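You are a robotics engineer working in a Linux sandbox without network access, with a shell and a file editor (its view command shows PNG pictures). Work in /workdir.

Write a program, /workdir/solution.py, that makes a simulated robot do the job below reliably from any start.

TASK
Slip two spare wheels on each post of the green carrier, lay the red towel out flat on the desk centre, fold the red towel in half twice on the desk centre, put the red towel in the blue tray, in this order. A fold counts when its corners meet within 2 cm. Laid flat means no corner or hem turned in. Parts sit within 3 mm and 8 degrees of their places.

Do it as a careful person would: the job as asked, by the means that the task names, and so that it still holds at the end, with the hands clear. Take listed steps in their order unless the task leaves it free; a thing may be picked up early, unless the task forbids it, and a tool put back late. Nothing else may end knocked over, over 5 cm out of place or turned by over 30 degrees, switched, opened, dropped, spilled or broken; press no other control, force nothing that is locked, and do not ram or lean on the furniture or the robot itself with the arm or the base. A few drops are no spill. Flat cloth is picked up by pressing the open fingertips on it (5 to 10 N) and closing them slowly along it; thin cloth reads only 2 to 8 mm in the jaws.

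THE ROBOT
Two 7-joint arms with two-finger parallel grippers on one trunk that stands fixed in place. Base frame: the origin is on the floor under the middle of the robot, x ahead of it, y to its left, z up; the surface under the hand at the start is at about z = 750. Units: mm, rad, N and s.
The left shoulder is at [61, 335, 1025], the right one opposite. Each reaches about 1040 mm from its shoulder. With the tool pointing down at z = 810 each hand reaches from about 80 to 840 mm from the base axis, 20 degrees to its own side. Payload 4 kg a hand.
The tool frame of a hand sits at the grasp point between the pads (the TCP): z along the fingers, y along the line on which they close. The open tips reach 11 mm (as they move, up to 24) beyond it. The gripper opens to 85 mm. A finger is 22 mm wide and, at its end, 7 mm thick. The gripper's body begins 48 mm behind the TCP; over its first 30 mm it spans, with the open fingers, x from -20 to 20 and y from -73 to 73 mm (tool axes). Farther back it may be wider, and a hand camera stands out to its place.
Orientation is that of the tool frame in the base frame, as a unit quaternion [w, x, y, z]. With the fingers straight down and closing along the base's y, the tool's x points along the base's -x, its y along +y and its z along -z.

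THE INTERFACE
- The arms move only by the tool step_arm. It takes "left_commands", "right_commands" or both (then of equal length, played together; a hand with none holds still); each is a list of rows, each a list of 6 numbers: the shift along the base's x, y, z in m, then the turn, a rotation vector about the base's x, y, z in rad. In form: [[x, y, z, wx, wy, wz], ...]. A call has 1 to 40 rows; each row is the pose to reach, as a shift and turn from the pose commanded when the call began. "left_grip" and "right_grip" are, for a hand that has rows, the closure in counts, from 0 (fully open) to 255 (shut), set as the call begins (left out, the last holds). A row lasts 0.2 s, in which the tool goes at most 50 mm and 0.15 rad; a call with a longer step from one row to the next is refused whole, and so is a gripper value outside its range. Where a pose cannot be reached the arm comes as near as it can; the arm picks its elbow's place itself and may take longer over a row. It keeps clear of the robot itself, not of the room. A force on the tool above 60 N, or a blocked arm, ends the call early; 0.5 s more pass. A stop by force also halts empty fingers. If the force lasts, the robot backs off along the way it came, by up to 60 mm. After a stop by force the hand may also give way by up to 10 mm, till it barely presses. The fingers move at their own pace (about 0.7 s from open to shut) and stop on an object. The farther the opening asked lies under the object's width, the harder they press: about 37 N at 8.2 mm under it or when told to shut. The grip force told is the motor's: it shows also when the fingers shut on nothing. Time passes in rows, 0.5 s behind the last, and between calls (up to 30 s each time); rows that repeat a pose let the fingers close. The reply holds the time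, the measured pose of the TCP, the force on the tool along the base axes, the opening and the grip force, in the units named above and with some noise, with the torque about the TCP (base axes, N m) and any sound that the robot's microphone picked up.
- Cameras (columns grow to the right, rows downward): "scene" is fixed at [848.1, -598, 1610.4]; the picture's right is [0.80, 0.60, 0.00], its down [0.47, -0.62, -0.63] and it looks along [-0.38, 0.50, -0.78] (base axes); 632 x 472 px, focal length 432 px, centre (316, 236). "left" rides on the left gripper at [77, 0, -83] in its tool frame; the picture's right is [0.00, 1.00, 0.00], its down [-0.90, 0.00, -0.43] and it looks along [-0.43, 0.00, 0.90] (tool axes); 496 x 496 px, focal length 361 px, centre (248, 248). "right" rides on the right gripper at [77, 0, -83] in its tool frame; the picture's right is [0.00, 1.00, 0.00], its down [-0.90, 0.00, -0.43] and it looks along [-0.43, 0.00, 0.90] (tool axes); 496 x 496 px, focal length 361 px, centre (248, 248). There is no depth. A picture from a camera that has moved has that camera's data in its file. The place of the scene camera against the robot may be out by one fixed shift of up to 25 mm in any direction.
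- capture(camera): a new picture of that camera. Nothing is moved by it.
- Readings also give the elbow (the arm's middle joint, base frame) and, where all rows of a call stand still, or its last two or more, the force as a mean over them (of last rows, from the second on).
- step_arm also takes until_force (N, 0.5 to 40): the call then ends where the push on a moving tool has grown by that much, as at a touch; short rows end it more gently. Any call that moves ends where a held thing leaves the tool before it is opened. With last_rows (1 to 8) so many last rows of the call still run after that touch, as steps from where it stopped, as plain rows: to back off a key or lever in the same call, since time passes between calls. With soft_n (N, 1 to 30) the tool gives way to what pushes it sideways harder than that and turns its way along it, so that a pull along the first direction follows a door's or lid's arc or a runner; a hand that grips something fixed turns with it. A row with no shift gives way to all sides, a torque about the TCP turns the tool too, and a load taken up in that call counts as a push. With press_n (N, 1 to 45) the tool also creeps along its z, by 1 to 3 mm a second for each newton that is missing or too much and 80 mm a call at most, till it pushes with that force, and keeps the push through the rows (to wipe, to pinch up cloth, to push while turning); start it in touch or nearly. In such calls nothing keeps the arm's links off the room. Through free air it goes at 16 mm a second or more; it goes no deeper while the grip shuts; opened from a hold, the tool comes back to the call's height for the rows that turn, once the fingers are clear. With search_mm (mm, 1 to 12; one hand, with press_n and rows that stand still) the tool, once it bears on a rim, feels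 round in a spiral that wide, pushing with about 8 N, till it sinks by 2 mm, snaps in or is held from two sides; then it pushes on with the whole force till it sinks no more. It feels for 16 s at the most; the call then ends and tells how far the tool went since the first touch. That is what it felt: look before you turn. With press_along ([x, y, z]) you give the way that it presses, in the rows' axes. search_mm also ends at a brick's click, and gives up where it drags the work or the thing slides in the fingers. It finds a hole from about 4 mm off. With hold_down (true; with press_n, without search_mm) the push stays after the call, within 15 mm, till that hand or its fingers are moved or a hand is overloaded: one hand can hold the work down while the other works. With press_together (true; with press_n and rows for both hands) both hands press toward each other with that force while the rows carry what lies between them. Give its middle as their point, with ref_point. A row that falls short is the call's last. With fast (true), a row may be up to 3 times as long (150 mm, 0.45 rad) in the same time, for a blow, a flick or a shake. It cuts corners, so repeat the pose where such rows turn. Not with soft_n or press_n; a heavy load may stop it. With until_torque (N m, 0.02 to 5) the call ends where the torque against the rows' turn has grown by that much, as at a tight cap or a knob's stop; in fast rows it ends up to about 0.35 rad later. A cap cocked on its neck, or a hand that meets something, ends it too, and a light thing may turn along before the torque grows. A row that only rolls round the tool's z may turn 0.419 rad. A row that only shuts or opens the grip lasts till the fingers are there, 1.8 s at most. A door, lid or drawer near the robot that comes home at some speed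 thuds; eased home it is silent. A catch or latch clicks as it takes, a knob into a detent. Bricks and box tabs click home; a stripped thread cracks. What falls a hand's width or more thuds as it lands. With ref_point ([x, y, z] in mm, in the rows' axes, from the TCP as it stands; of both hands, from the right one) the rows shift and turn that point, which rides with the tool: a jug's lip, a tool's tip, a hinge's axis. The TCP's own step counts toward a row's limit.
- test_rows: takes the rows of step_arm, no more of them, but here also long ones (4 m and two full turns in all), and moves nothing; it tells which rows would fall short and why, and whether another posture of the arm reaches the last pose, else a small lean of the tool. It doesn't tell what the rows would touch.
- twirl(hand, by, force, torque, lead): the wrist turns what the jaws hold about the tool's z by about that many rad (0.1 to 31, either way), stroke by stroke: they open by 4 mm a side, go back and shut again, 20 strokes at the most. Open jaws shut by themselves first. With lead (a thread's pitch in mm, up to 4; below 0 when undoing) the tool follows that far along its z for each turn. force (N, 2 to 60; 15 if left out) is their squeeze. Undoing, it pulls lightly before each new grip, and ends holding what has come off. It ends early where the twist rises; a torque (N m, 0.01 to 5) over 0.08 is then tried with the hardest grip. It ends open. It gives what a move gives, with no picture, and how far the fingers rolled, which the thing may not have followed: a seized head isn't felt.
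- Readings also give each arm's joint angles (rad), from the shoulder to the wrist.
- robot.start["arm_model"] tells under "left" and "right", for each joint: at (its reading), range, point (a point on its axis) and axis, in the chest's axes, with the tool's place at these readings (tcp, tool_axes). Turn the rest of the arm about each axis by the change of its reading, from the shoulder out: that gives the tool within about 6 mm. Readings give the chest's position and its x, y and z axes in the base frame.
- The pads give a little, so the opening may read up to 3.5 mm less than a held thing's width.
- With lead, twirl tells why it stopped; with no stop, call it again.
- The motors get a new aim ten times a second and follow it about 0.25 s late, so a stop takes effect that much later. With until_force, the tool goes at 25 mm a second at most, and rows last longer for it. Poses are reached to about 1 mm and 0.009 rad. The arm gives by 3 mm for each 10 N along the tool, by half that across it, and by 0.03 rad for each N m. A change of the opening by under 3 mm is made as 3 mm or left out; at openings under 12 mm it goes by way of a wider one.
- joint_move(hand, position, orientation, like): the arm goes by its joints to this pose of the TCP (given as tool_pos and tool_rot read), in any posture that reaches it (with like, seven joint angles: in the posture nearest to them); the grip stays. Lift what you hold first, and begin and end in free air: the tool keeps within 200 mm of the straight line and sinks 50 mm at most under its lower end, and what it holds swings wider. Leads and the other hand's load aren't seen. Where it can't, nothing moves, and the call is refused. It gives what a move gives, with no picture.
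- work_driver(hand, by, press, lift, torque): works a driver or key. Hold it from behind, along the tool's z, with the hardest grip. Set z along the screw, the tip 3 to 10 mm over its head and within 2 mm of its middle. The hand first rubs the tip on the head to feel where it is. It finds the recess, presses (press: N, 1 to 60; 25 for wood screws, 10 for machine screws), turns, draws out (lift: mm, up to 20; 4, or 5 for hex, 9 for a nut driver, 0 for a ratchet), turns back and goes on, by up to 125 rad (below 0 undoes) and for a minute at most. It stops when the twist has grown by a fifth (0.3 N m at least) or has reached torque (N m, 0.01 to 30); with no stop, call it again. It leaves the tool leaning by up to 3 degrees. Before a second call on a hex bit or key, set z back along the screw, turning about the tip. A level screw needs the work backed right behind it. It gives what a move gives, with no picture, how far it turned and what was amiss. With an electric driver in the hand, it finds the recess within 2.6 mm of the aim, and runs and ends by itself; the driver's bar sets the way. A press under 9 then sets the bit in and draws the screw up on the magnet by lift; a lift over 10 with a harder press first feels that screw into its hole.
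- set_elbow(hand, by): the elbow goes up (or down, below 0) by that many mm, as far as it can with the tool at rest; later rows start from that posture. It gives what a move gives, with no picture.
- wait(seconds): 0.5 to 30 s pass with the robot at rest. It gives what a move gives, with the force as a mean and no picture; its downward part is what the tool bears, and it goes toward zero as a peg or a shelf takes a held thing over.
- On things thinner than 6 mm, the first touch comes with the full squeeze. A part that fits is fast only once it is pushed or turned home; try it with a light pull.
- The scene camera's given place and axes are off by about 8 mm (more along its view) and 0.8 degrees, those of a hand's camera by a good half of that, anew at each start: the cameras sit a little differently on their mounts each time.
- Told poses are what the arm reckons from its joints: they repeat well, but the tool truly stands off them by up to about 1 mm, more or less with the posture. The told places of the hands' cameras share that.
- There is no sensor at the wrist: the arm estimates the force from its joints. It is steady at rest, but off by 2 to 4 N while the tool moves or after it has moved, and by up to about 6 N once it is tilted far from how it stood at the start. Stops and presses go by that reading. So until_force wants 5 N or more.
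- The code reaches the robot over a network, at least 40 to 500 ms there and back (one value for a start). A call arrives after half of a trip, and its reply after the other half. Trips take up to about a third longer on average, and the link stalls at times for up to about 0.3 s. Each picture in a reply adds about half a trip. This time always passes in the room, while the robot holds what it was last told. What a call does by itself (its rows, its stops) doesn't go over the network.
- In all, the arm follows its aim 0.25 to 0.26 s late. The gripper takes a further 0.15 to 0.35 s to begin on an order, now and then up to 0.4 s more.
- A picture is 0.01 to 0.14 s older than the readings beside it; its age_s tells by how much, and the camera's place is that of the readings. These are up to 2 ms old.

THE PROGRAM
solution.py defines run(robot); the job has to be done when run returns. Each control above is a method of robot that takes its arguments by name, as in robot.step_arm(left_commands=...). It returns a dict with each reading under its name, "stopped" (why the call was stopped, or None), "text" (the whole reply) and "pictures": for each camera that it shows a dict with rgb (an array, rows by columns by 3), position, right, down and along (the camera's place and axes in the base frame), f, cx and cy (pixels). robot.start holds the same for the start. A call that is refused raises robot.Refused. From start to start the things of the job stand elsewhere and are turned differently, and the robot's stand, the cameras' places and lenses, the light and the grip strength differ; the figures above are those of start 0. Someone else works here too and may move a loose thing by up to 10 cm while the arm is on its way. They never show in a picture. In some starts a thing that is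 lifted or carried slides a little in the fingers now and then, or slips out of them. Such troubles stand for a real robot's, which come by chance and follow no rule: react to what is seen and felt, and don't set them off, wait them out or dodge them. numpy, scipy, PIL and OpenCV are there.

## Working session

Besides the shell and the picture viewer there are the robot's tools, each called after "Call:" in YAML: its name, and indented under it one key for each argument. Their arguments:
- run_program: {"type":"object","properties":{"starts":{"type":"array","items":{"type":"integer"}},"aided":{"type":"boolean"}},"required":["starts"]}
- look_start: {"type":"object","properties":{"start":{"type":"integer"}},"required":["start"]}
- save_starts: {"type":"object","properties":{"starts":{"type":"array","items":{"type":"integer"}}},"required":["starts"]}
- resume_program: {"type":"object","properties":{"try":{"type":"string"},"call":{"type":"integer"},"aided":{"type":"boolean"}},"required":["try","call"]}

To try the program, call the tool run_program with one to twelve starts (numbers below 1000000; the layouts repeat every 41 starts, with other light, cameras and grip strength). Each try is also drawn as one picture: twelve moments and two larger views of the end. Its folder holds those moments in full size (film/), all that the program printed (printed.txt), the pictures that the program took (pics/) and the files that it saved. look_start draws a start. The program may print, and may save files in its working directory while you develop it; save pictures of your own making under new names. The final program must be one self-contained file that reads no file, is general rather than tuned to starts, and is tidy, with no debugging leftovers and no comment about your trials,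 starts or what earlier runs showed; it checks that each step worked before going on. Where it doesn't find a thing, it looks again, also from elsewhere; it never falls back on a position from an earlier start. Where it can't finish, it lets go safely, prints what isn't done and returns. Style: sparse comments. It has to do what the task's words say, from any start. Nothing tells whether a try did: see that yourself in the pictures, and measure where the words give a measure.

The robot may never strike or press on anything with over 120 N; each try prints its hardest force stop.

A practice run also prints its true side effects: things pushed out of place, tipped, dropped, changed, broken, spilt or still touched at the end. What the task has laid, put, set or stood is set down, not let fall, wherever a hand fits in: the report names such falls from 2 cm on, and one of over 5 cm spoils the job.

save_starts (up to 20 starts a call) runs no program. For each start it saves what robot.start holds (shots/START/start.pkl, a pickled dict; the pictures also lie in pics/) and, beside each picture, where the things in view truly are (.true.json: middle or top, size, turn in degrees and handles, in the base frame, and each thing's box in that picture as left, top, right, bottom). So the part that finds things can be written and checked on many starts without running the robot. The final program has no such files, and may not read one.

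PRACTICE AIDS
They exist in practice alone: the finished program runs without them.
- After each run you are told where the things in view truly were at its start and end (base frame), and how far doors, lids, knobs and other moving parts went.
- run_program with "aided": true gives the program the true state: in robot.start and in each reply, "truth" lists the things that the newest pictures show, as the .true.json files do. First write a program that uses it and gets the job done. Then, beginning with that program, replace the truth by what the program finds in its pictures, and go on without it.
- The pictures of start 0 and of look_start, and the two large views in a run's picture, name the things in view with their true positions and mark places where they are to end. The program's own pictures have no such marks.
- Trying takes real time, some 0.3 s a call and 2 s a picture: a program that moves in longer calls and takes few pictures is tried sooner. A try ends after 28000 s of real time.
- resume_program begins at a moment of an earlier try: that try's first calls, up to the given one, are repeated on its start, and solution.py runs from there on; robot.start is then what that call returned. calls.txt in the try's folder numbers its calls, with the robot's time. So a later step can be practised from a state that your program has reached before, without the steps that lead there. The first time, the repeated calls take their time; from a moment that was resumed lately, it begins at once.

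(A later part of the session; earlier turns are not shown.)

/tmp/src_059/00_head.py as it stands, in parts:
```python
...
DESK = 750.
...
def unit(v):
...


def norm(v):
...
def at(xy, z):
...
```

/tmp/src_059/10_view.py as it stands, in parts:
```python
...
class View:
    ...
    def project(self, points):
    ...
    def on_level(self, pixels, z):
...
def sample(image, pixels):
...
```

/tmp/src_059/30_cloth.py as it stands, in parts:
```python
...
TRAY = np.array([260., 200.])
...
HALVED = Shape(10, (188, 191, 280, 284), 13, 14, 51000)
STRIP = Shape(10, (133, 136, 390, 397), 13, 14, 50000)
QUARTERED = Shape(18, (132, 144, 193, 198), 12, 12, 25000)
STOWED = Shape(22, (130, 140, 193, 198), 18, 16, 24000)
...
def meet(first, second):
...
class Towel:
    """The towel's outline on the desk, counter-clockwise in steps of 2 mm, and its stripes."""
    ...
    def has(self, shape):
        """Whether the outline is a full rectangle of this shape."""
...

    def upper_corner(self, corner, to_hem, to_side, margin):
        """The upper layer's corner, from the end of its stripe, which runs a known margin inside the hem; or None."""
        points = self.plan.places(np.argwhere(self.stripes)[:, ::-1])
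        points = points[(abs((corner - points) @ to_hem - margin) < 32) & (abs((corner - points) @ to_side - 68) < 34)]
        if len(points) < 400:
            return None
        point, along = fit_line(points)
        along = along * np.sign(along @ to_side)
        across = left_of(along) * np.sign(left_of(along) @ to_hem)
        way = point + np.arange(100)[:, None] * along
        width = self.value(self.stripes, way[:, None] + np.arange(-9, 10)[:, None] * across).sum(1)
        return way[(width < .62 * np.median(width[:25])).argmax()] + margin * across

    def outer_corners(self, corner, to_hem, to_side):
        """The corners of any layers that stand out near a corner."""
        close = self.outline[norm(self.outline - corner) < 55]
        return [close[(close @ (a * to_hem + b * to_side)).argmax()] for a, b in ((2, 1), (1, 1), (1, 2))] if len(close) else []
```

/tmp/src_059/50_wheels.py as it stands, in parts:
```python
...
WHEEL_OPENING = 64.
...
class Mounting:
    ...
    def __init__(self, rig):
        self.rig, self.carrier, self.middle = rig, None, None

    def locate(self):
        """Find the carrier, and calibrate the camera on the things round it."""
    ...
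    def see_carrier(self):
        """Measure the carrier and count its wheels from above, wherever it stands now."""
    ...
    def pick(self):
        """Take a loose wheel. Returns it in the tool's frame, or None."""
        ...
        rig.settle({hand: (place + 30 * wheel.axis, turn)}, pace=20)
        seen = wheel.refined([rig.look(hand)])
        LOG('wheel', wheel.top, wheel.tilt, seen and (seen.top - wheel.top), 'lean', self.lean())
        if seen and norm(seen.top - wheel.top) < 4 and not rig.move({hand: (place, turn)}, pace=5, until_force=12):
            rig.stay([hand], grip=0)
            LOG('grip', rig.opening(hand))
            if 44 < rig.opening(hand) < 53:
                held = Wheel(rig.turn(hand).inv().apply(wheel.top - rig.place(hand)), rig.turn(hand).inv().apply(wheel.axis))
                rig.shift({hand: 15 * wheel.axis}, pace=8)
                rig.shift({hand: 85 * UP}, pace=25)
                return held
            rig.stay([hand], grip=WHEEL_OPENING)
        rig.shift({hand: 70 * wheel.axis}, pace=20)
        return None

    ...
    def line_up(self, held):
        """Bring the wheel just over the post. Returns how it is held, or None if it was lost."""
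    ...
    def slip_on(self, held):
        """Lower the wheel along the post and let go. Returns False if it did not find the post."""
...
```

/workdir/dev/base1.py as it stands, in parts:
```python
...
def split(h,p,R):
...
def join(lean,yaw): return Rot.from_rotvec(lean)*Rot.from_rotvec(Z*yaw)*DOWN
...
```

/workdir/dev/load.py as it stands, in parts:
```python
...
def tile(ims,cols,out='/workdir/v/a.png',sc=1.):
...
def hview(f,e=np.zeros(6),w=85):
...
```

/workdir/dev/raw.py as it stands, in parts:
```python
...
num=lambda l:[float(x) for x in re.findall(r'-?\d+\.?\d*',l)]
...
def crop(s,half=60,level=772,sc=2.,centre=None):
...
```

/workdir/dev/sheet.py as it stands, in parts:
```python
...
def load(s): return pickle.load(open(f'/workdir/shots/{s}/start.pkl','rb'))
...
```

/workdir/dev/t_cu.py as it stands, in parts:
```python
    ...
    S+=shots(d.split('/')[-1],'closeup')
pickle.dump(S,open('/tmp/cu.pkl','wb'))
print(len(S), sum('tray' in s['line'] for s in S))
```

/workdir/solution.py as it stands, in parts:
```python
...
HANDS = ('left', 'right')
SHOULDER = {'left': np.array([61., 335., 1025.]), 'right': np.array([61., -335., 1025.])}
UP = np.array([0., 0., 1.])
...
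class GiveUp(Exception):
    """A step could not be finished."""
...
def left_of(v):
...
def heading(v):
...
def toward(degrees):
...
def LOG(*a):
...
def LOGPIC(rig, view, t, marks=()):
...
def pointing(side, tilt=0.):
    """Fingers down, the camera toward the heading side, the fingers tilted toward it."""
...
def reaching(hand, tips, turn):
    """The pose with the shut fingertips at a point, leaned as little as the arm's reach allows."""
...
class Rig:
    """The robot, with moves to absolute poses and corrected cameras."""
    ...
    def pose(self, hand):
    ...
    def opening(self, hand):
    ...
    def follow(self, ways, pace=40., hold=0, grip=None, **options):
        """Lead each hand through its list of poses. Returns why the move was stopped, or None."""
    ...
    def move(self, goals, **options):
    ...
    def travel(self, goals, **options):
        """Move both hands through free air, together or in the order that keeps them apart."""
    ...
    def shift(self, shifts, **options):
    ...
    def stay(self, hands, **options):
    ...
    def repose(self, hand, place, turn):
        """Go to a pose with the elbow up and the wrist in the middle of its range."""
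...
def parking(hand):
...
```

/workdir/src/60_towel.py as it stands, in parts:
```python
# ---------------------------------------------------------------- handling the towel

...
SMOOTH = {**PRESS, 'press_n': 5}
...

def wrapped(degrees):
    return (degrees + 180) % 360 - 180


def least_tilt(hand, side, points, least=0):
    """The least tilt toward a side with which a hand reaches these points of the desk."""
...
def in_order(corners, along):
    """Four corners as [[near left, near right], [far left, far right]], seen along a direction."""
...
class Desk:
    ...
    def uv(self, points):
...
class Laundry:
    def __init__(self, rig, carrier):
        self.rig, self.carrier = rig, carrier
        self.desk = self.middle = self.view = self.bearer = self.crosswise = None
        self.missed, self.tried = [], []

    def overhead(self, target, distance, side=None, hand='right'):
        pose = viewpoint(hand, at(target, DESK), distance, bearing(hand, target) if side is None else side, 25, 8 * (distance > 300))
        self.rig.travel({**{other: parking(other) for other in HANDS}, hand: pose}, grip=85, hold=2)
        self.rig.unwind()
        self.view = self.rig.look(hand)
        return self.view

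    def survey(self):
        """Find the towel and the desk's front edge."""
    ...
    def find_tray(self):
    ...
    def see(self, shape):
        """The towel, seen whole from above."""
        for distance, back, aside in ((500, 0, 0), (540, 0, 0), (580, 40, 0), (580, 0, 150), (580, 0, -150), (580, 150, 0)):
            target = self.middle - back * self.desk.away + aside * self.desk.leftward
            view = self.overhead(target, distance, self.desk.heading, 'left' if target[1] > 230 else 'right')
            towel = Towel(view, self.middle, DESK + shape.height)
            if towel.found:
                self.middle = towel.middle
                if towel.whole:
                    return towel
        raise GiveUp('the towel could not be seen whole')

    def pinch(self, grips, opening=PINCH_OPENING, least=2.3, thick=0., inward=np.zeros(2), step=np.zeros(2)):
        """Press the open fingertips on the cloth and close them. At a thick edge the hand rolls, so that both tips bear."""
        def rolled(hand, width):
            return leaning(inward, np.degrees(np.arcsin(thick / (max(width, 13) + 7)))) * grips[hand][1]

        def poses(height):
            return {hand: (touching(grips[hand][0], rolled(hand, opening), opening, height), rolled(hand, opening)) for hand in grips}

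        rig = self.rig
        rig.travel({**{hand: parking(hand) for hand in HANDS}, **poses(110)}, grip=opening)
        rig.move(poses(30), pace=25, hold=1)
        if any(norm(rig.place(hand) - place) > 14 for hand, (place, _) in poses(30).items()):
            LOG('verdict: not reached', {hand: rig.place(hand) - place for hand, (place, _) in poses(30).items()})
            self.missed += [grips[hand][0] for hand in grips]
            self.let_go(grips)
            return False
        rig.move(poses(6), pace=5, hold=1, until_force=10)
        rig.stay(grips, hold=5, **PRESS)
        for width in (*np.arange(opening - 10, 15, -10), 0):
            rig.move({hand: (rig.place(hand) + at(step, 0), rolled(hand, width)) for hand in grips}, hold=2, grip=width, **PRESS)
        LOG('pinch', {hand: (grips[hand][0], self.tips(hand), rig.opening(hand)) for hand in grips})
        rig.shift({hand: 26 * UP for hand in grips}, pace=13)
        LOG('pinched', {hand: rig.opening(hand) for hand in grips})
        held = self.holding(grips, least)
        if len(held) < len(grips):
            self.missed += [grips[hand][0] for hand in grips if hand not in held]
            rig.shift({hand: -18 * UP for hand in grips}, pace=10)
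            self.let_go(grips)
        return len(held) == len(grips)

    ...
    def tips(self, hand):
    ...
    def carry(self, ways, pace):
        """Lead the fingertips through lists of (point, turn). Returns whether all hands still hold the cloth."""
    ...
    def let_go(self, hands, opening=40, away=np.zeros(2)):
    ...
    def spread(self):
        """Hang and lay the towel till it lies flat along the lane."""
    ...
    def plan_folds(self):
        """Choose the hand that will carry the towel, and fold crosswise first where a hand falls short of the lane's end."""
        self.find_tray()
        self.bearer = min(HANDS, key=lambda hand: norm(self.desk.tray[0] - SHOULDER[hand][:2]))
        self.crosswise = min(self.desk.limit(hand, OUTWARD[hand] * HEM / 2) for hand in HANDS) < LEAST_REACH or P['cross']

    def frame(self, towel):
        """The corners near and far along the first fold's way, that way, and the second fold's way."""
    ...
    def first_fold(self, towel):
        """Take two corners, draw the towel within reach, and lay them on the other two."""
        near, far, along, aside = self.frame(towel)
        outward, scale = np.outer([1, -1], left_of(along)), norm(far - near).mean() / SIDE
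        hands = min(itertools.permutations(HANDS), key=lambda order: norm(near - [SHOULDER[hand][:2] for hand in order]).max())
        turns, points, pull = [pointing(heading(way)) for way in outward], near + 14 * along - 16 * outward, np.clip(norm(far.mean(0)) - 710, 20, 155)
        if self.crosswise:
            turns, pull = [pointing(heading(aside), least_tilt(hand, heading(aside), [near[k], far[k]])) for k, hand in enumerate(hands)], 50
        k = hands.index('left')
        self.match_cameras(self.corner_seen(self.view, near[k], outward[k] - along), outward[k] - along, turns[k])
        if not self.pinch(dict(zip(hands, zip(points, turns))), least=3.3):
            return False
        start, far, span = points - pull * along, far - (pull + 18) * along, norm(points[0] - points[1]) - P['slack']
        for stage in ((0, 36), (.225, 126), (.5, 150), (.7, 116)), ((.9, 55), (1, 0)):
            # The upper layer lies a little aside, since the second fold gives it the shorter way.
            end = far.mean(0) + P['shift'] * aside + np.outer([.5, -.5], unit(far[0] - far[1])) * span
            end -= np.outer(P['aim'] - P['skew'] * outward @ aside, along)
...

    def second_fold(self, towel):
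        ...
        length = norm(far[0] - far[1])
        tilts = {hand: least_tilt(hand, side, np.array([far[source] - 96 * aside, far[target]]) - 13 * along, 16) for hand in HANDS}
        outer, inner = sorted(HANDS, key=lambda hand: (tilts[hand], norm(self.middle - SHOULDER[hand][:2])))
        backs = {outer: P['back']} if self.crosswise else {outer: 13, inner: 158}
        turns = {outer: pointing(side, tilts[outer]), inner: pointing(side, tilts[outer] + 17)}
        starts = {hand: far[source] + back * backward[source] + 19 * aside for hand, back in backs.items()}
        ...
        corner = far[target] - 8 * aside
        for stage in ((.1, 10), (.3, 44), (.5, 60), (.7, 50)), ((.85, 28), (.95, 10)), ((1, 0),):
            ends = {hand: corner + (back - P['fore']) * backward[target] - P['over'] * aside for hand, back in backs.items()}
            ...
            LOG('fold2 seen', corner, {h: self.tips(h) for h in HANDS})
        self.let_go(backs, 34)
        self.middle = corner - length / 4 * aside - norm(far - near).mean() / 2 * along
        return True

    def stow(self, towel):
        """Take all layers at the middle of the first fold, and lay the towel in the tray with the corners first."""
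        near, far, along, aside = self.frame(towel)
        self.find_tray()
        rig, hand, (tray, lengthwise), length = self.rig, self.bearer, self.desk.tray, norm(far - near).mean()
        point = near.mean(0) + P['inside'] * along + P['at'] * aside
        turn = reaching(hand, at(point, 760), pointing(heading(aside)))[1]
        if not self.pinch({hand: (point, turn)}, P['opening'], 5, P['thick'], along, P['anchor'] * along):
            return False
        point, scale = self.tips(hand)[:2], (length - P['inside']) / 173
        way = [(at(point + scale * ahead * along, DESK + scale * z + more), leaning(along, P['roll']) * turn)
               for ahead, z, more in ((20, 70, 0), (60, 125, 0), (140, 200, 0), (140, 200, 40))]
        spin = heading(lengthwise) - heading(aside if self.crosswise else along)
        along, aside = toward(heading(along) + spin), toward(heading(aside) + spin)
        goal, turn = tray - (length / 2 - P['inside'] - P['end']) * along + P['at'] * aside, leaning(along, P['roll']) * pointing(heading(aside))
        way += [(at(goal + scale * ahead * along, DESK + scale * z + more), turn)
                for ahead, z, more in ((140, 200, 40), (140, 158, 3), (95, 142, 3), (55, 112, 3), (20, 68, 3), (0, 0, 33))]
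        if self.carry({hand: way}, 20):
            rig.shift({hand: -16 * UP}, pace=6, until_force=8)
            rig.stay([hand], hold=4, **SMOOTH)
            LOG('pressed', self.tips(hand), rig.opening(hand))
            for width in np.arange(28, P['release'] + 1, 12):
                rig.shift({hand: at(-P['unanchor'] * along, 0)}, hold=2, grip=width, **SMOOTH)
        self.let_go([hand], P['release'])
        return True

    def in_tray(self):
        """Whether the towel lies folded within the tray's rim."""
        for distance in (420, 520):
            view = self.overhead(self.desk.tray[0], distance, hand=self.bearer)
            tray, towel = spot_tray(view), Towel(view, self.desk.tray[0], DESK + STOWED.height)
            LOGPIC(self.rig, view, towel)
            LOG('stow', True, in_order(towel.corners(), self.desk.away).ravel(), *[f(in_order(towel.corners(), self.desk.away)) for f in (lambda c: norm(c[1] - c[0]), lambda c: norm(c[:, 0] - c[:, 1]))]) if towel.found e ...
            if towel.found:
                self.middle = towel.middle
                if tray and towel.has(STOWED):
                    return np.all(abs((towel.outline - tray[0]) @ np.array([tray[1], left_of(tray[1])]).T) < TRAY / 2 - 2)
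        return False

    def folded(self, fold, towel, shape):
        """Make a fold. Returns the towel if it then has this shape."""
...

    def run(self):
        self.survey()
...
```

```bash
cd /workdir; python - <<'E'
s=open('src/30_cloth.py').read()
a=s.index("    def upper_corner")
s=s[:a]+'''    def outer_corners(self, corner, to_hem, to_side):
        """The corners of any layers that stand out near a corner."""
        close = self.outline[norm(self.outline - corner) < 55]
        return [close[(close @ (a * to_hem + b * to_side)).argmax()] for a, b in ((3, 1), (1, 1), (1, 2))] if len(close) else []


def inmost_edge(view, level, corner, outward, lengthwise):
    """The inmost sharp line that runs beside a corner, as a point and a direction."""
    depths, runs, slopes = np.arange(-46, 14, .5), np.arange(-30, -5, 1.), np.arange(-.4, .41, .04)
    points = corner + (depths[:, None] + slopes[:, None, None] * runs)[..., None] * outward + runs[:, None] * lengthwise
    light = np.stack([sample(np.log(view.rgb[..., k] + 20.), view.project(at(points, level))).mean(2) for k in (0, 1)])
    sharp = abs(np.subtract(*(ndimage.gaussian_filter1d(light, blur, 2, order=1) for blur in (1.3, 4)))).max(0)
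    strength = sharp.max(0)
    peaks = np.flatnonzero((strength > min(EDGE, strength.max() / 2)) & (strength == ndimage.maximum_filter1d(strength, 9)))
    return corner + depths[peaks[0]] * outward, unit(lengthwise + slopes[sharp[:, peaks[0]].argmax()] * outward)


def layer_corners(view, corner, to_hem, to_side, level):
    """The corners of a folded towel's layers that show from straight above, the uppermost one last."""
    towel = Towel(view, corner, level)
    outer = towel.outer_corners(corner, to_hem, to_side) if towel.found else []
    if not outer:
        return None
    top = outer[1]
    for _ in range(2):
        side = inmost_edge(view, level, top, to_side, to_hem)
        top = meet(side, inmost_edge(view, level, side[0], to_hem, to_side))
    return np.array([*outer, top])


EDGE = .008
'''
open('src/30_cloth.py','w').write(s)
E
cd dev; cat > t_lc.py <<'E'
from raw import *
import pickle,load
G=layer_corners.__globals__; G['LOG']=lambda *a:None
if len(sys.argv)>1: G['EDGE']=float(sys.argv[1])
S=pickle.load(open('/tmp/cu.pkl','rb')); R=[]; ims=[]
for s in S:
    tray='tray' in s['line']; C=s['C']
    if s['name'][:3] in ('055','056') and tray: continue
    if norm(C[:,None,:2]-C[:,:2]).max()>45 or C[:,2].max()>795: continue
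    v=hview(s['file'],s['err']); c=np.array(num(s['line'])[:2]); al,asd=s['A']; level=DESK+22+4*tray
    if norm(c-C[:,:2].mean(0))>40: continue
    p=layer_corners(v,c,al,asd,level)
    Q=v.on_level(v.project(C),level)[:,:2]
    est=norm(p[:,None]-p).max(); true=norm(C[:,None,:2]-C[:,:2]).max(); e=(p[-1]-Q[3])@s['A'].T
    R.append((tray,est,true,*e))
    if norm(e)>6.5 or (est<=18 and true>21.5) or (est>20 and true<=18):
        im=crop(s,55,level,2.); cc=C[:,:2].mean(0)-20*s['A'].sum(0)
        for q in p: cv2.drawMarker(im,tuple(np.round((55-((q-cc)@s['A'].T)[::-1])*2).astype(int).tolist()),(0,255,255),0,8)
        cv2.putText(im,'%.0f/%.0f'%(est,true),(150,210),0,.5,(255,255,255),1); ims.append(im)
R=np.array(R); print(len(R),'top err',np.median(R[:,3:],0),'gross',(norm(R[:,3:])>6.5).sum())
for k in (0,1): r=R[R[:,0]==k]; print(' '.join('%.0f/%.0f'%(a,b) for _,a,b,_,_ in r[np.argsort(r[:,1])]))
tile(ims[:30],6)
E
python t_lc.py
```

```text
105 top err [-0.26 -1.  ] gross 52
7/16 8/14 10/14 10/16 10/19 11/17 11/10 11/28 12/15 12/16 13/19 13/19 13/14 13/15 13/17 14/14 15/16 15/17 15/15 15/19 16/18 16/17 16/18 16/13 16/20 16/15 16/18 16/25 16/19 17/16 17/18 17/17 17/21 17/14 18/19 19/14 19/25 20/20 20/18 21/22 21/20 21/12 25/15 27/17 27/27 27/18 28/16 28/24 29/21 31/26 34/18 35/21 37/23 44/12 44/25 49/17 55/27 66/18 73/13 74/19 85/16 91/14 100/19 105/14 118/19
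10/21 11/26 12/21 13/30 13/31 15/16 17/23 19/30 20/26 21/23 21/23 22/25 23/25 24/17 25/32 26/25 27/30 27/31 27/17 27/26 28/15 28/34 29/30 30/35 34/37 36/38 36/36 39/26 70/21 78/18 88/8 91/24 95/37 96/34 96/18 96/11 104/16 104/16 112/22 132/14
```

View /workdir/v/a.png

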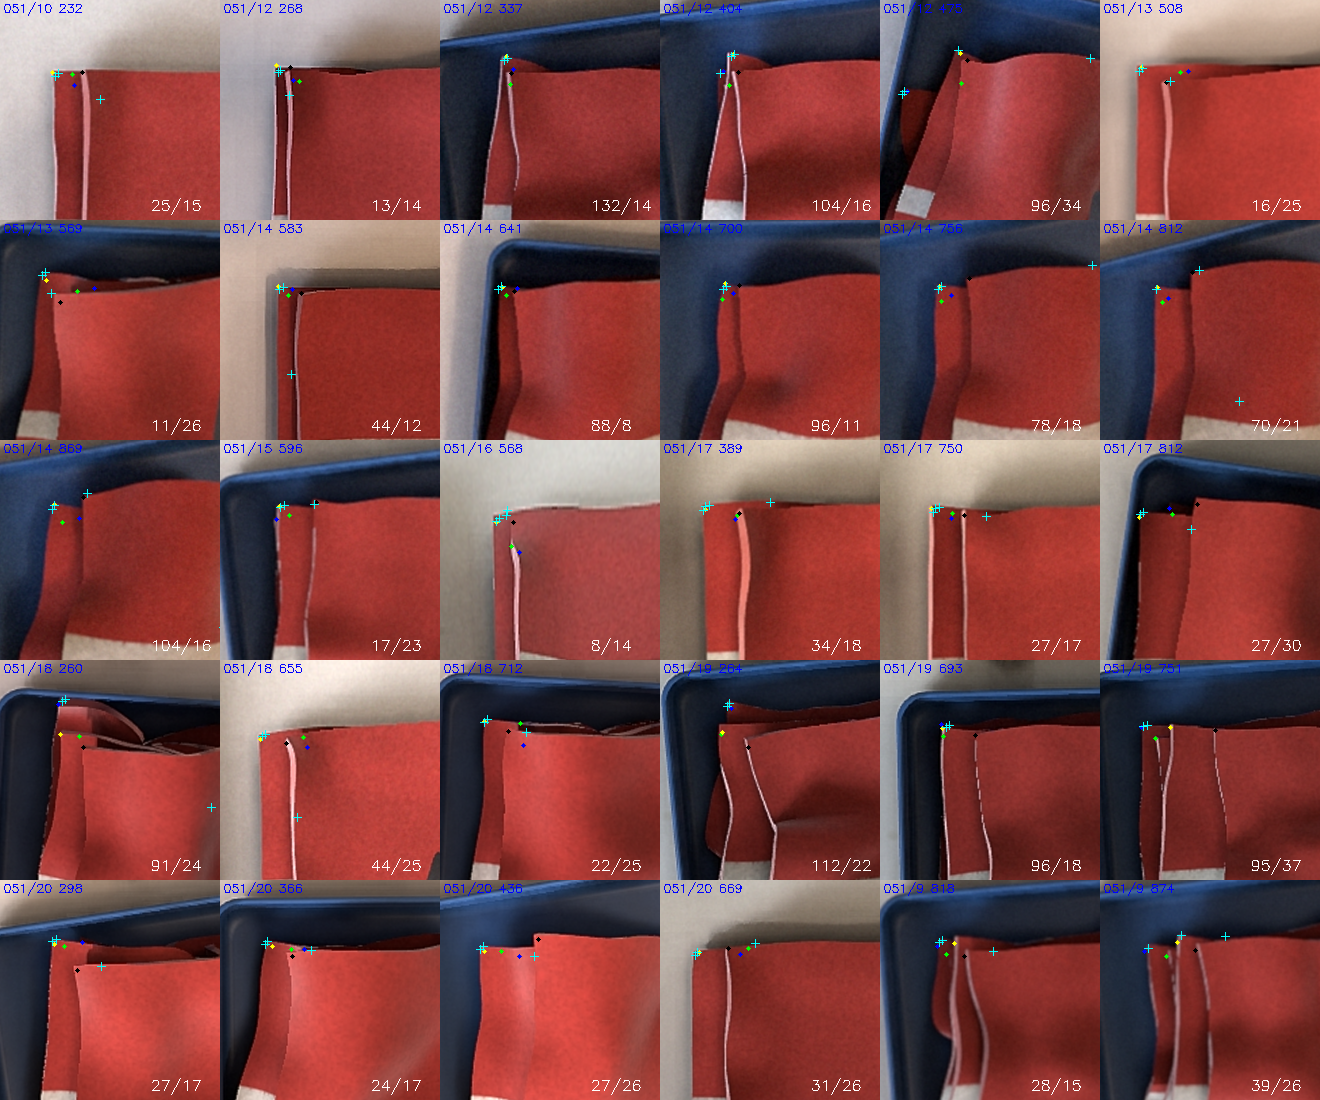

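```bash
cd /workdir; python - <<'E'
s=open('src/30_cloth.py').read()
a=s.index("def inmost_edge"); b=s.index("def layer_corners")
s=s[:a]+'''def inmost_edge(view, level, corner, outward, lengthwise):
    """The inmost sharp line that runs beside a corner, as a point and a direction."""
    depths, runs, slopes = np.arange(-40, 16, .5), np.arange(-32, -5, 1.), np.arange(-.4, .41, .04)
    points = corner + (depths[:, None] + slopes[:, None, None] * runs)[..., None] * outward + runs[:, None] * lengthwise
    light = np.stack([sample(np.log(view.rgb[..., k] + 20.), view.project(at(points, level))) for k in (0, 1)])
    sharp = np.subtract(*(ndimage.gaussian_filter(light, (0, 0, blur, 1.5), (0, 0, 1, 0)) for blur in (1.6, 5)))
    sharp = np.maximum(*(np.percentile(sign * sharp, 25, 3) for sign in (1, -1))).max(0)
    strength = sharp.max(0)
    peaks = np.flatnonzero((strength >= min(EDGE, strength.max())) & (strength == ndimage.maximum_filter1d(strength, 15)))
    return corner + depths[peaks[0]] * outward, unit(lengthwise + slopes[sharp[:, peaks[0]].argmax()] * outward)


'''+s[b:]
open('src/30_cloth.py','w').write(s)
E
cd dev; for e in .003 .008 .005; do python t_lc.py $e; done
```

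```text
105 top err [-38.75 -33.3 ] gross 97
7/12 10/14 15/17 25/18 26/15 26/19 30/15 32/14 33/19 34/20 35/22 36/18 37/18 39/17 41/17 42/14 45/19 45/19 45/21 46/18 47/17 48/23 52/18 54/16 55/21 55/16 58/18 59/16 60/20 61/14 61/21 62/17 63/14 63/25 70/19 70/10 71/25 73/16 74/26 75/20 79/28 82/16 83/18 83/25 85/16 87/16 90/19 91/27 91/15 91/17 92/14 93/19 93/14 94/19 94/14 94/17 95/13 96/24 96/27 97/13 101/18 102/15 103/12 108/19 111/15
23/30 24/23 26/25 27/26 28/23 29/17 34/26 34/37 36/38 38/35 40/23 42/16 43/31 46/34 53/36 58/21 59/30 64/25 65/32 70/24 78/31 80/17 82/18 85/21 92/15 92/37 94/14 96/25 97/21 98/26 99/11 99/26 101/16 102/30 103/22 103/34 107/18 107/8 111/16 116/30
105 top err [0.55 1.09] gross 12
4/14 6/12 7/16 8/13 8/14 8/10 9/12 9/14 10/14 10/14 11/19 11/15 11/13 11/28 11/18 12/16 12/17 12/14 12/16 12/15 12/17 13/19 13/15 13/21 13/17 13/24 13/16 14/25 14/14 14/19 14/15 14/15 14/17 15/18 15/16 15/17 15/25 15/21 15/19 15/17 15/20 16/18 16/26 16/17 16/16 16/27 16/18 16/18 16/19 17/16 17/19 17/19 18/14 18/20 18/19 19/18 19/25 20/22 21/20 23/23 24/19 24/21 25/27 27/18 27/18
8/14 8/8 9/15 9/25 10/21 10/17 11/26 12/21 13/30 13/18 14/31 15/17 15/16 16/32 16/18 17/23 19/16 19/30 20/26 21/23 21/23 23/25 23/21 24/24 26/25 26/26 27/31 28/30 29/30 29/34 30/35 34/37 34/37 36/34 36/38 36/36 51/16 58/22 66/11 84/26
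105 top err [0.41 0.52] gross 33
4/14 6/12 7/16 8/13 8/14 8/10 9/12 9/14 10/14 11/19 11/15 11/28 11/18 12/17 12/14 12/16 12/15 12/17 13/19 13/15 13/17 13/24 13/16 14/14 14/19 14/15 14/17 15/18 15/17 15/25 15/21 15/19 15/20 16/18 16/26 16/17 16/16 16/18 16/18 16/21 16/19 17/19 18/14 18/14 18/20 18/19 19/18 19/25 20/22 24/20 24/16 24/21 25/27 26/16 27/16 28/18 28/13 30/27 31/18 37/15 37/23 39/17 41/19 66/25 73/19
9/25 10/21 10/17 11/26 12/21 14/31 15/17 15/16 16/32 19/30 20/26 21/16 21/23 23/25 23/21 24/23 26/25 26/26 27/23 27/30 27/31 29/30 29/34 34/37 34/37 36/38 36/36 37/24 38/35 42/8 46/18 51/30 68/18 77/14 79/11 80/15 81/34 83/22 84/26 92/16
```

View /workdir/v/a.png

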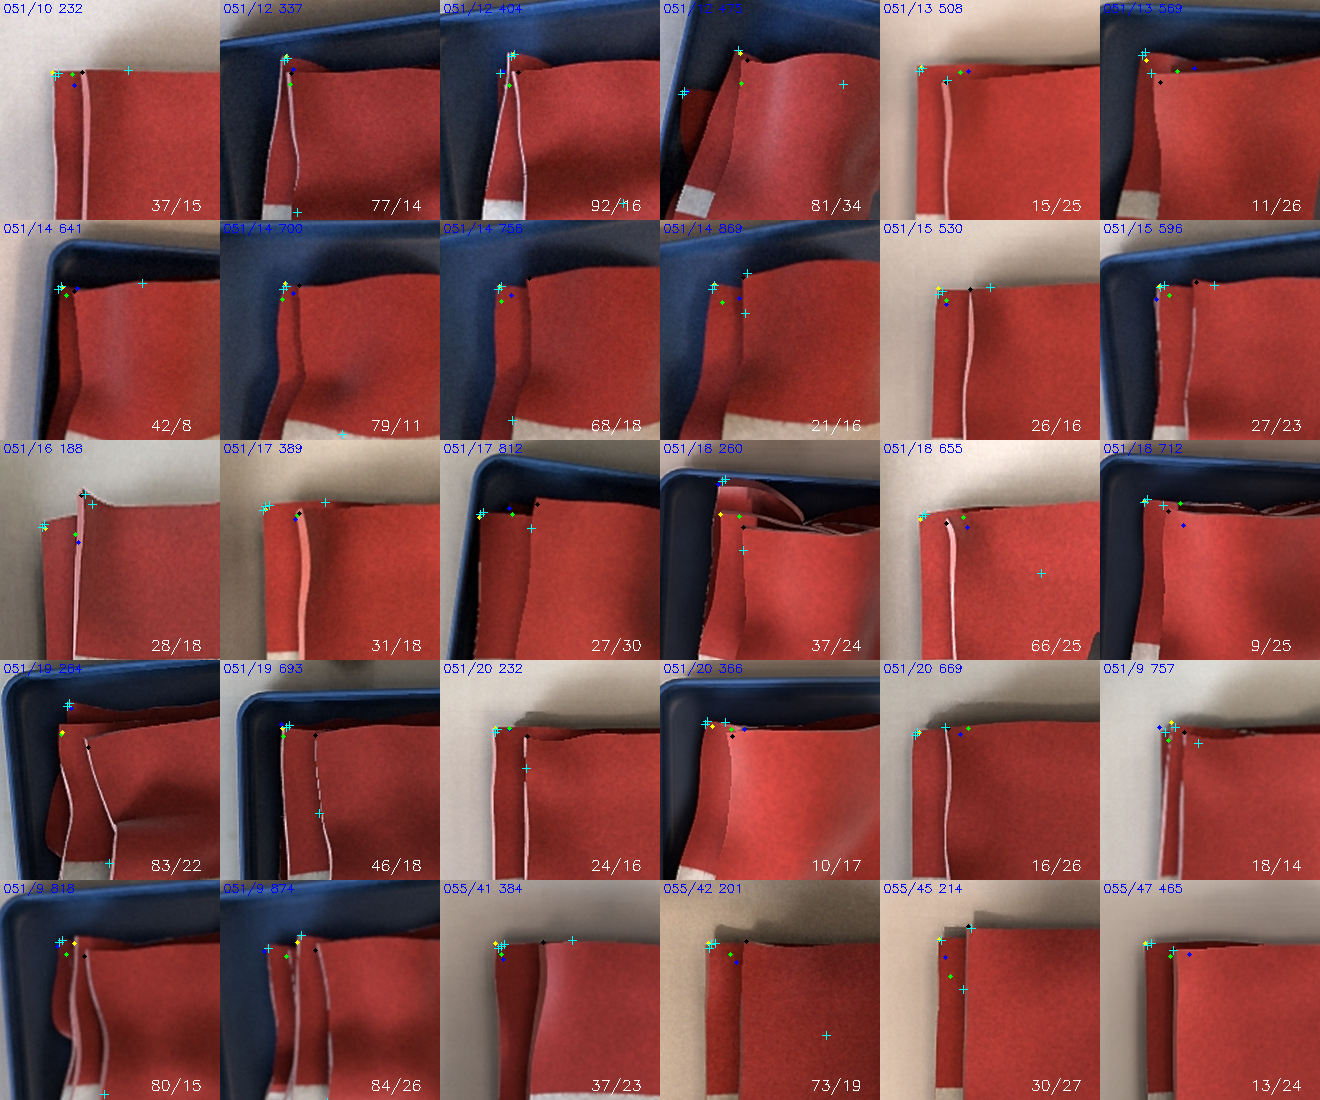

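```bash
cd /workdir; sed -i 's/strength >= min(EDGE, strength.max())/strength >= min(max(EDGE[0], EDGE[1] * np.median(strength[:40])), strength.max())/; s/^EDGE = .*/EDGE = .007, 2.5/' src/30_cloth.py; cd dev; sed -i 's/G\[.EDGE.\]=float(sys.argv\[1\])/G["EDGE"]=eval(sys.argv[1])/' t_lc.py; for e in .009,0 .011,0 .005,3 .007,2.5 .008,3 .009,2.5; do echo $e; python t_lc.py $e | head -1; done
```

```text
.009,0
105 top err [0.44 1.09] gross 10
.011,0
105 top err [0.49 1.08] gross 8
.005,3
105 top err [0.41 0.8 ] gross 18
.007,2.5
105 top err [0.55 1.05] gross 12
.008,3
105 top err [0.49 1.09] gross 10
.009,2.5
105 top err [0.44 1.09] gross 10
```

View /workdir/v/a.png

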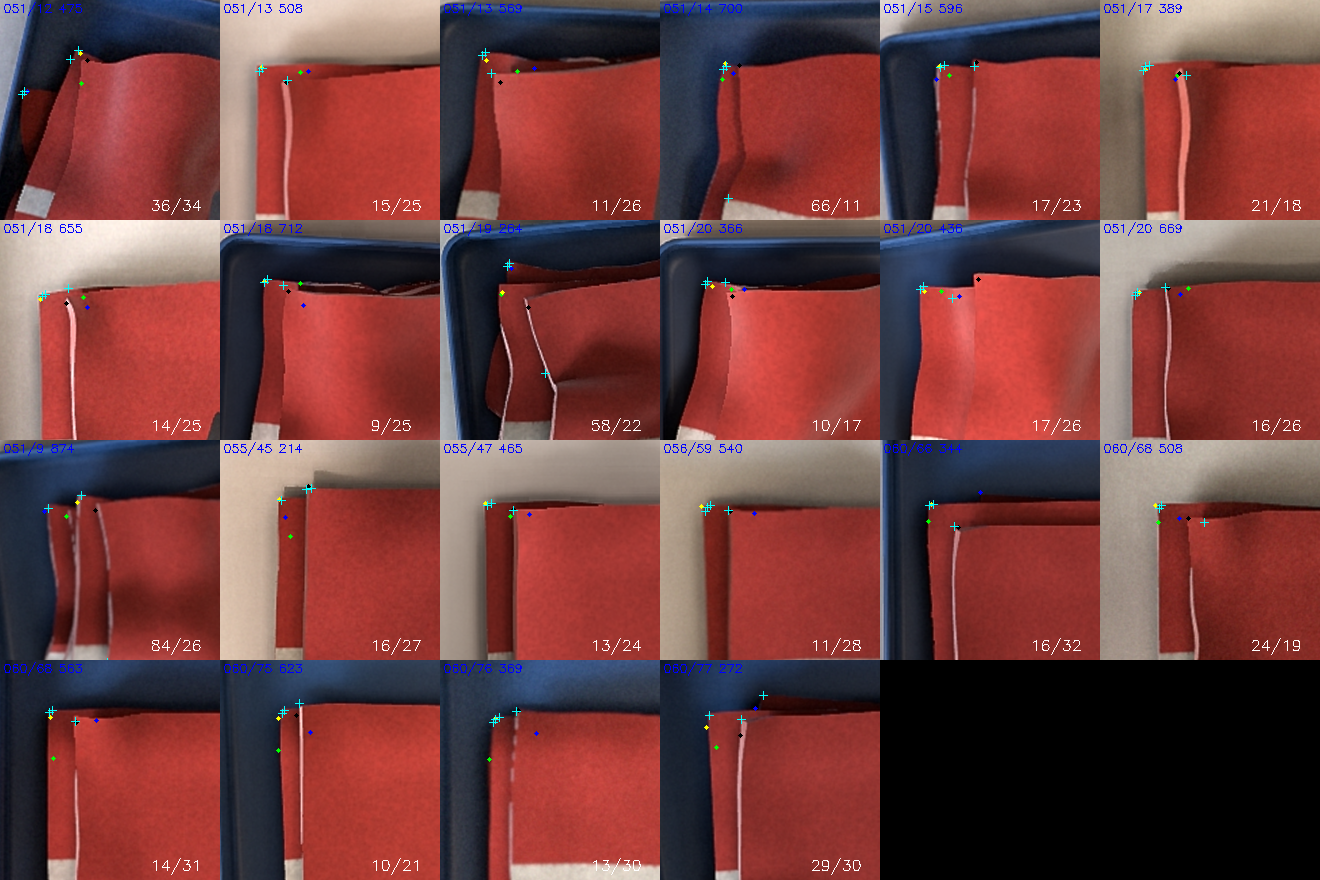

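```bash
cd /workdir; python - <<'E'
s=open('src/30_cloth.py').read()
s=s.replace("min(max(EDGE[0], EDGE[1] * np.median(strength[:40])), strength.max())","min(.011, strength.max())").replace("\n\nEDGE = .007, 2.5\n","\n")
open('src/30_cloth.py','w').write(s)

s=open('src/60_towel.py').read()
s=s.replace("""    def overhead(self, target, distance, side=None, hand='right'):""","""    def overhead(self, target, distance, side=None, hand='right'):""")
s=s.replace("""self.desk = self.middle = self.view = self.bearer = self.crosswise = None""","""self.desk = self.middle = self.view = self.bearer = self.crosswise = self.covered = None""")
s=s.replace("""points, pull = [pointing(heading(way)) for way in outward], near + 14 * along - 16 * outward, np.clip(norm(far.mean(0)) - 710, 20, 155)
""","""points = [pointing(heading(way)) for way in outward], near + 14 * along - 16 * outward
        pull = np.clip(norm(far.mean(0)) - 700, 20, self.desk.uv(far)[:, 0].min() - 230)
""")
s=s.replace("""tilts = {hand: least_tilt(hand, side, np.array([far[source] - 96 * aside, far[target]]) - 13 * along, 16) for hand in HANDS}""",
"""tilts = {hand: least_tilt(hand, side, np.array([far[source] - 96 * aside, far[target] - 30 * aside]) - 13 * along, 16) for hand in HANDS}""")
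s=s.replace("""        turns = {outer: pointing(side, tilts[outer]), inner: pointing(side, tilts[outer] + 17)}""","""        turns = {outer: pointing(side, min(tilts[outer], 44)), inner: pointing(side, min(tilts[outer], 44) + 17)}""")
s=s.replace("((.85, 28), (.95, 10)), ((1, 0),):","((.85, 28), (.95, 10)), ((1, 0),), ((1, 0),):")
s=s.replace("""        self.let_go(backs, 34)
""","""        self.let_go(backs, 34)
        self.covered = corner - 7 * aside
""")
a=s.index("    def stow(self, towel):")
s=s[:a]+'''    def stow(self, towel):
        """Take all layers beside the four corners, draw the towel into the tray with the rest trailing, and smooth the pinch out."""
        near, far, along, aside = self.frame(towel)
        self.find_tray()
        rig, hand, (tray, lengthwise) = self.rig, self.bearer, self.desk.tray
        point = far[(far @ aside).argmax()] - P['a'] * along - P['b'] * aside
        if not self.pinch({hand: (point, reaching(hand, at(point, 760), pointing(heading(along)))[1])}, 76, 14.5):
            return False
        spin, offset = heading(lengthwise) - heading(aside if self.crosswise else along), point - np.mean([near, far], (0, 1))
        offset, turn = norm(offset) * toward(heading(offset) + spin), pointing(heading(along) + spin)
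        for origin, pace, steps in ((point, 25, ((15, 60), (58, 116), (97, 250))), (tray + offset, 25, ((160, 250),)),
                                    (tray + offset, 15, ((160, 194), (136, 151), (78, 107), (39, 58), (10, 50), (0, 40)))):
            if not self.carry({hand: [(at(origin - back * unit(offset), DESK + z), turn) for back, z in steps]}, pace):
                self.let_go([hand], 76)
                self.middle = self.tips(hand)[:2]
                return False
        rig.shift({hand: -24 * UP}, pace=6, until_force=8)
        rig.stay([hand], hold=4, **SMOOTH)
        LOG('pressed', self.tips(hand), rig.opening(hand))
        for width in range(28, 77, 12):
            rig.stay([hand], hold=2, grip=width, **SMOOTH)
        self.let_go([hand], 76)
        self.middle = tray
        return True

    def corner_gap(self, towel, shape):
        """How far apart the corners lie that a fold has brought together, measured from close above."""
        near, far, along, aside = self.frame(towel)
        ends = [(far[k], sign * aside) for k, sign in zip(np.argsort(-far @ aside), (1, -1))][:2 if shape in (HALVED, STRIP) else 1]
        gaps = []
        for corner, outward in ends:
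            view = self.overhead(corner - 10 * along - 5 * outward, 270, heading(along), nearest_hand(corner))
            corners = layer_corners(view, corner, *((outward, along) if self.crosswise else (along, outward)), DESK + shape.height + 4)
            LOG('closeup', 'desk tray'.split()[shape is STOWED] if len(ends) == 1 else 'half', corner, corners is not None and (corners - corners[0]) @ np.array([along, aside]).T)
            if corners is None:
                return np.inf
            if shape is QUARTERED:
                LOG('covered', (self.covered - corners[0]) @ np.array([along, aside]).T)
            gaps.append(norm(corners[:, None] - corners).max())
            if shape is QUARTERED:
                gaps.append(norm(corners - self.covered).max() - 2)
        LOG('verdict gap', np.round(gaps))
        return max(gaps)

    def lies(self, shape, slack):
        """The towel, if it has this shape and its corners meet."""
        towel = self.see(shape)
        LOGPIC(self.rig, self.view, towel)
        LOG({HALVED: 'first_fold', STRIP: 'first_fold', QUARTERED: 'second_fold', STOWED: 'stow'}[shape], True, in_order(towel.corners(), self.desk.away).ravel(), *[f(in_order(towel.corners(), self.desk.away)) for f in (lambda c: norm(c[1] - c[0]), lambda c: norm(c[:, 0] - c[:, 1]))])
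        return towel if towel.has(shape) and self.corner_gap(towel, shape) <= slack else None

    def in_tray(self, towel):
        """Whether the towel lies within the tray's rim."""
        self.find_tray()
        middle, along = self.desk.tray
        LOG('verdict in tray', abs((towel.outline - middle) @ np.array([along, left_of(along)]).T).max(0).round())
        return np.all(abs((towel.outline - middle) @ np.array([along, left_of(along)]).T) < TRAY / 2)

    def attempt(self, slack):
        """Spread, fold and stow the towel. Returns the first step that did not come out well, or None."""
        self.plan_folds()
        for name, step, shape in (('first fold', self.first_fold, STRIP if self.crosswise else HALVED),
                                  ('second fold', self.second_fold, QUARTERED), ('stowing', self.stow, STOWED)):
            towel = self.spread() if step == self.first_fold else towel
            done = step(towel)
            LOG(step.__name__, False) if not done else None
            towel = done and self.lies(shape, slack + 2 * (step == self.first_fold))
            if not towel:
                return name
        return None if self.in_tray(towel) else name

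    def run(self):
        self.survey()
        for slack in P['slacks']:
            failed = self.attempt(slack)
            if not failed:
                return
        raise GiveUp(f'the {failed} did not come out neatly')
'''
s=s.replace("""self.bearer = min(HANDS, key=lambda hand: norm(self.desk.tray[0] - SHOULDER[hand][:2]))""","self.bearer = nearest_hand(self.desk.tray[0])")
s=s.replace("""def wrapped(degrees):""","""def nearest_hand(point):
    return min(HANDS, key=lambda hand: norm(point - SHOULDER[hand][:2]))


def wrapped(degrees):""")
s=s.replace("""            target = self.middle - back * self.desk.away + aside * self.desk.leftward
            view = self.overhead(target, distance, self.desk.heading, 'left' if target[1] > 230 else 'right')
""","""            target = self.middle - back * self.desk.away + aside * self.desk.leftward
            view = self.overhead(target, distance, self.desk.heading, self.bearer if norm(target - self.desk.tray[0]) < 130 else 'right')
""")
s=s.replace(", inward=np.zeros(2), step=np.zeros(2)):",", inward=np.zeros(2)):").replace("(rig.place(hand) + at(step, 0), rolled(hand, width))","(rig.place(hand), rolled(hand, width))")
open('src/60_towel.py','w').write(s)

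s=open('src/50_wheels.py').read()
s=s.replace("self.rig, self.carrier, self.middle = rig, None, None","self.rig, self.carrier, self.middle, self.source = rig, None, None, None")
s=s.replace("""                rig.shift({hand: 15 * wheel.axis}, pace=8)
""","""                self.source = rig.pose(hand)
                rig.shift({hand: 15 * wheel.axis}, pace=8)
""")
a=s.index("    def run(self):")
s=s[:a]+'''    def put_back(self):
        """Set a wheel that is still in the hand down where it was taken."""
        rig, hand = self.rig, self.hand
        if 20 < rig.opening(hand) < 56:
            place, turn = self.source
            rig.follow({hand: [(at(rig.place(hand), DESK + 170), rig.turn(hand)), (at(place, DESK + 170), turn), (place + 45 * UP, turn)]}, pace=25)
            rig.move({hand: (place - 3 * UP, turn)}, pace=5, until_force=8)
            rig.stay([hand], grip=WHEEL_OPENING)
            rig.shift({hand: 85 * UP}, pace=15)
        rig.stay([hand], grip=WHEEL_OPENING)

    def mount(self, held):
        for _ in range(4):
            held = self.line_up(held)
            if not held or self.slip_on(held):
                return

    def run(self):
        self.locate()
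        for _ in range(14):
            self.see_carrier()
            if self.carrier.load == (2, 2):
                return
            held = self.pick()
            if held:
                try:
                    self.mount(held)
                finally:
                    self.put_back()
        raise GiveUp('not all four wheels are on the posts')
'''
open('src/50_wheels.py','w').write(s+'\n\n')
open('src/90_run.py','w').write('''

# ---------------------------------------------------------------- the job

def withdraw(rig):
    """Set down any cloth that is still held, open the hands and take them clear."""
    holding = [hand for hand in HANDS if 1.2 < rig.opening(hand) < 30]
    if holding:
        rig.move({hand: (at(rig.place(hand), DESK + 45), rig.turn(hand)) for hand in holding}, pace=5, until_force=8)
        rig.stay(holding, grip=40)
    rig.move({hand: (at(rig.place(hand), max(rig.place(hand)[2], DESK + 200)), rig.turn(hand)) for hand in HANDS}, pace=25)
    rig.travel({hand: parking(hand) for hand in HANDS}, grip=85)


def run(robot):
    rig, left = Rig(robot), ['wheels on the posts', 'towel laid flat, folded twice and put in the tray']
    try:
        rig.repose('left', *parking('left'))
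        mounting = Mounting(rig)
        mounting.run()
        left.pop(0)
        Laundry(rig, mounting.carrier).run()
        left.pop(0)
    except (GiveUp, robot.Refused) as reason:
        print(f"Not done: {'; '.join(left)} ({reason})")
    withdraw(rig)
''')
open('dev/r_full.py','w').write(open('src/90_run.py').read()+'''

P = dict(aim=30.5, skew=5.5, shift=10, fore=16, over=47, back=50, slack=8, cross=False, a=32, b=58, slacks=(17, 17, 18))
''')
E
sed -i 's/# ---------------------------------------------------------------- handling the towel/&/' src/60_towel.py; ./b.sh r_full; sed -n '/def first_fold/,/def stow/p' solution.py; cat dev/sum.py | grep -n verdict
```

```text
    def first_fold(self, towel):
        """Take two corners, draw the towel within reach, and lay them on the other two."""
        near, far, along, aside = self.frame(towel)
        outward, scale = np.outer([1, -1], left_of(along)), norm(far - near).mean() / SIDE
        hands = min(itertools.permutations(HANDS), key=lambda order: norm(near - [SHOULDER[hand][:2] for hand in order]).max())
        turns, points = [pointing(heading(way)) for way in outward], near + 14 * along - 16 * outward
        pull = np.clip(norm(far.mean(0)) - 700, 20, self.desk.uv(far)[:, 0].min() - 230)
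        if self.crosswise:
            turns, pull = [pointing(heading(aside), least_tilt(hand, heading(aside), [near[k], far[k]])) for k, hand in enumerate(hands)], 50
        k = hands.index('left')
        self.match_cameras(self.corner_seen(self.view, near[k], outward[k] - along), outward[k] - along, turns[k])
        if not self.pinch(dict(zip(hands, zip(points, turns))), least=3.3):
            return False
        start, far, span = points - pull * along, far - (pull + 18) * along, norm(points[0] - points[1]) - P['slack']
        for stage in ((0, 36), (.225, 126), (.5, 150), (.7, 116)), ((.9, 55), (1, 0)):
            # The upper layer lies a little aside, since the second fold gives it the shorter way.
            end = far.mean(0) + P['shift'] * aside + np.outer([.5, -.5], unit(far[0] - far[1])) * span
            end -= np.outer(P['aim'] - P['skew'] * outward @ aside, along)
            self.carry({hand: [(at(start[k] + part * (end[k] - start[k]), DESK + max(scale * z, 26)), leaning(-outward[k], 5) * turns[k])
                               for part, z in stage] for k, hand in enumerate(hands)}, 28)
            if stage[-1][0] < 1:
                LOG('fold1 guess', far.ravel())
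                far = np.array([self.corner_seen(self.rig.look(hand), far[k], along + outward[k]) for k, hand in enumerate(hands)])
                along = -left_of(unit(far[0] - far[1]))
                LOG('fold1 seen', far.ravel())
        self.let_go(HANDS, 26)
        self.middle = far.mean(0) - scale * SIDE / 4 * along
        return True

    def second_fold(self, towel):
        """Take one end, with one hand behind the other if there is room, and lay it on the other end."""
        near, far, along, aside = self.frame(towel)
        (source, target), backward, side = np.argsort(far @ aside), unit(near - far), heading(along)
        length = norm(far[0] - far[1])
        tilts = {hand: least_tilt(hand, side, np.array([far[source] - 96 * aside, far[target] - 30 * aside]) - 13 * along, 16) for hand in HANDS}
        outer, inner = sorted(HANDS, key=lambda hand: (tilts[hand], norm(self.middle - SHOULDER[hand][:2])))
        backs = {outer: P['back']} if self.crosswise else {outer: 13, inner: 158}
        turns = {outer: pointing(side, min(tilts[outer], 44)), inner: pointing(side, min(tilts[outer], 44) + 17)}
        starts = {hand: far[source] + back * backward[source] + 19 * aside for hand, back in backs.items()}
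        if not self.pinch({hand: (starts[hand], turns[hand]) for hand in backs}, 56, 5.5, 6, aside):
            return False
        corner = far[target] - 8 * aside
        for stage in ((.1, 10), (.3, 44), (.5, 60), (.7, 50)), ((.85, 28), (.95, 10)), ((1, 0),), ((1, 0),):
            ends = {hand: corner + (back - P['fore']) * backward[target] - P['over'] * aside for hand, back in backs.items()}
            self.carry({hand: [(at(starts[hand] + part * (ends[hand] - starts[hand]), DESK + 36 + z * (length - 100) / 180),
                                leaning(aside, 16 * (1 - part)) * turns[hand]) for part, z in stage] for hand in backs}, 20)
            LOG('fold2 guess', corner)
            corner = self.corner_seen(self.rig.look(outer), corner, along + aside, DESK + 11)
            LOG('fold2 seen', corner, {h: self.tips(h) for h in HANDS})
        self.let_go(backs, 34)
        self.covered = corner - 7 * aside
        self.middle = corner - length / 4 * aside - norm(far - near).mean() / 2 * along
        return True

    def stow(self, towel):
20:        elif l.startswith('verdict'): out.append(('\n ' if '{' in l else ' ')+l[7:130].replace("'",''))
```

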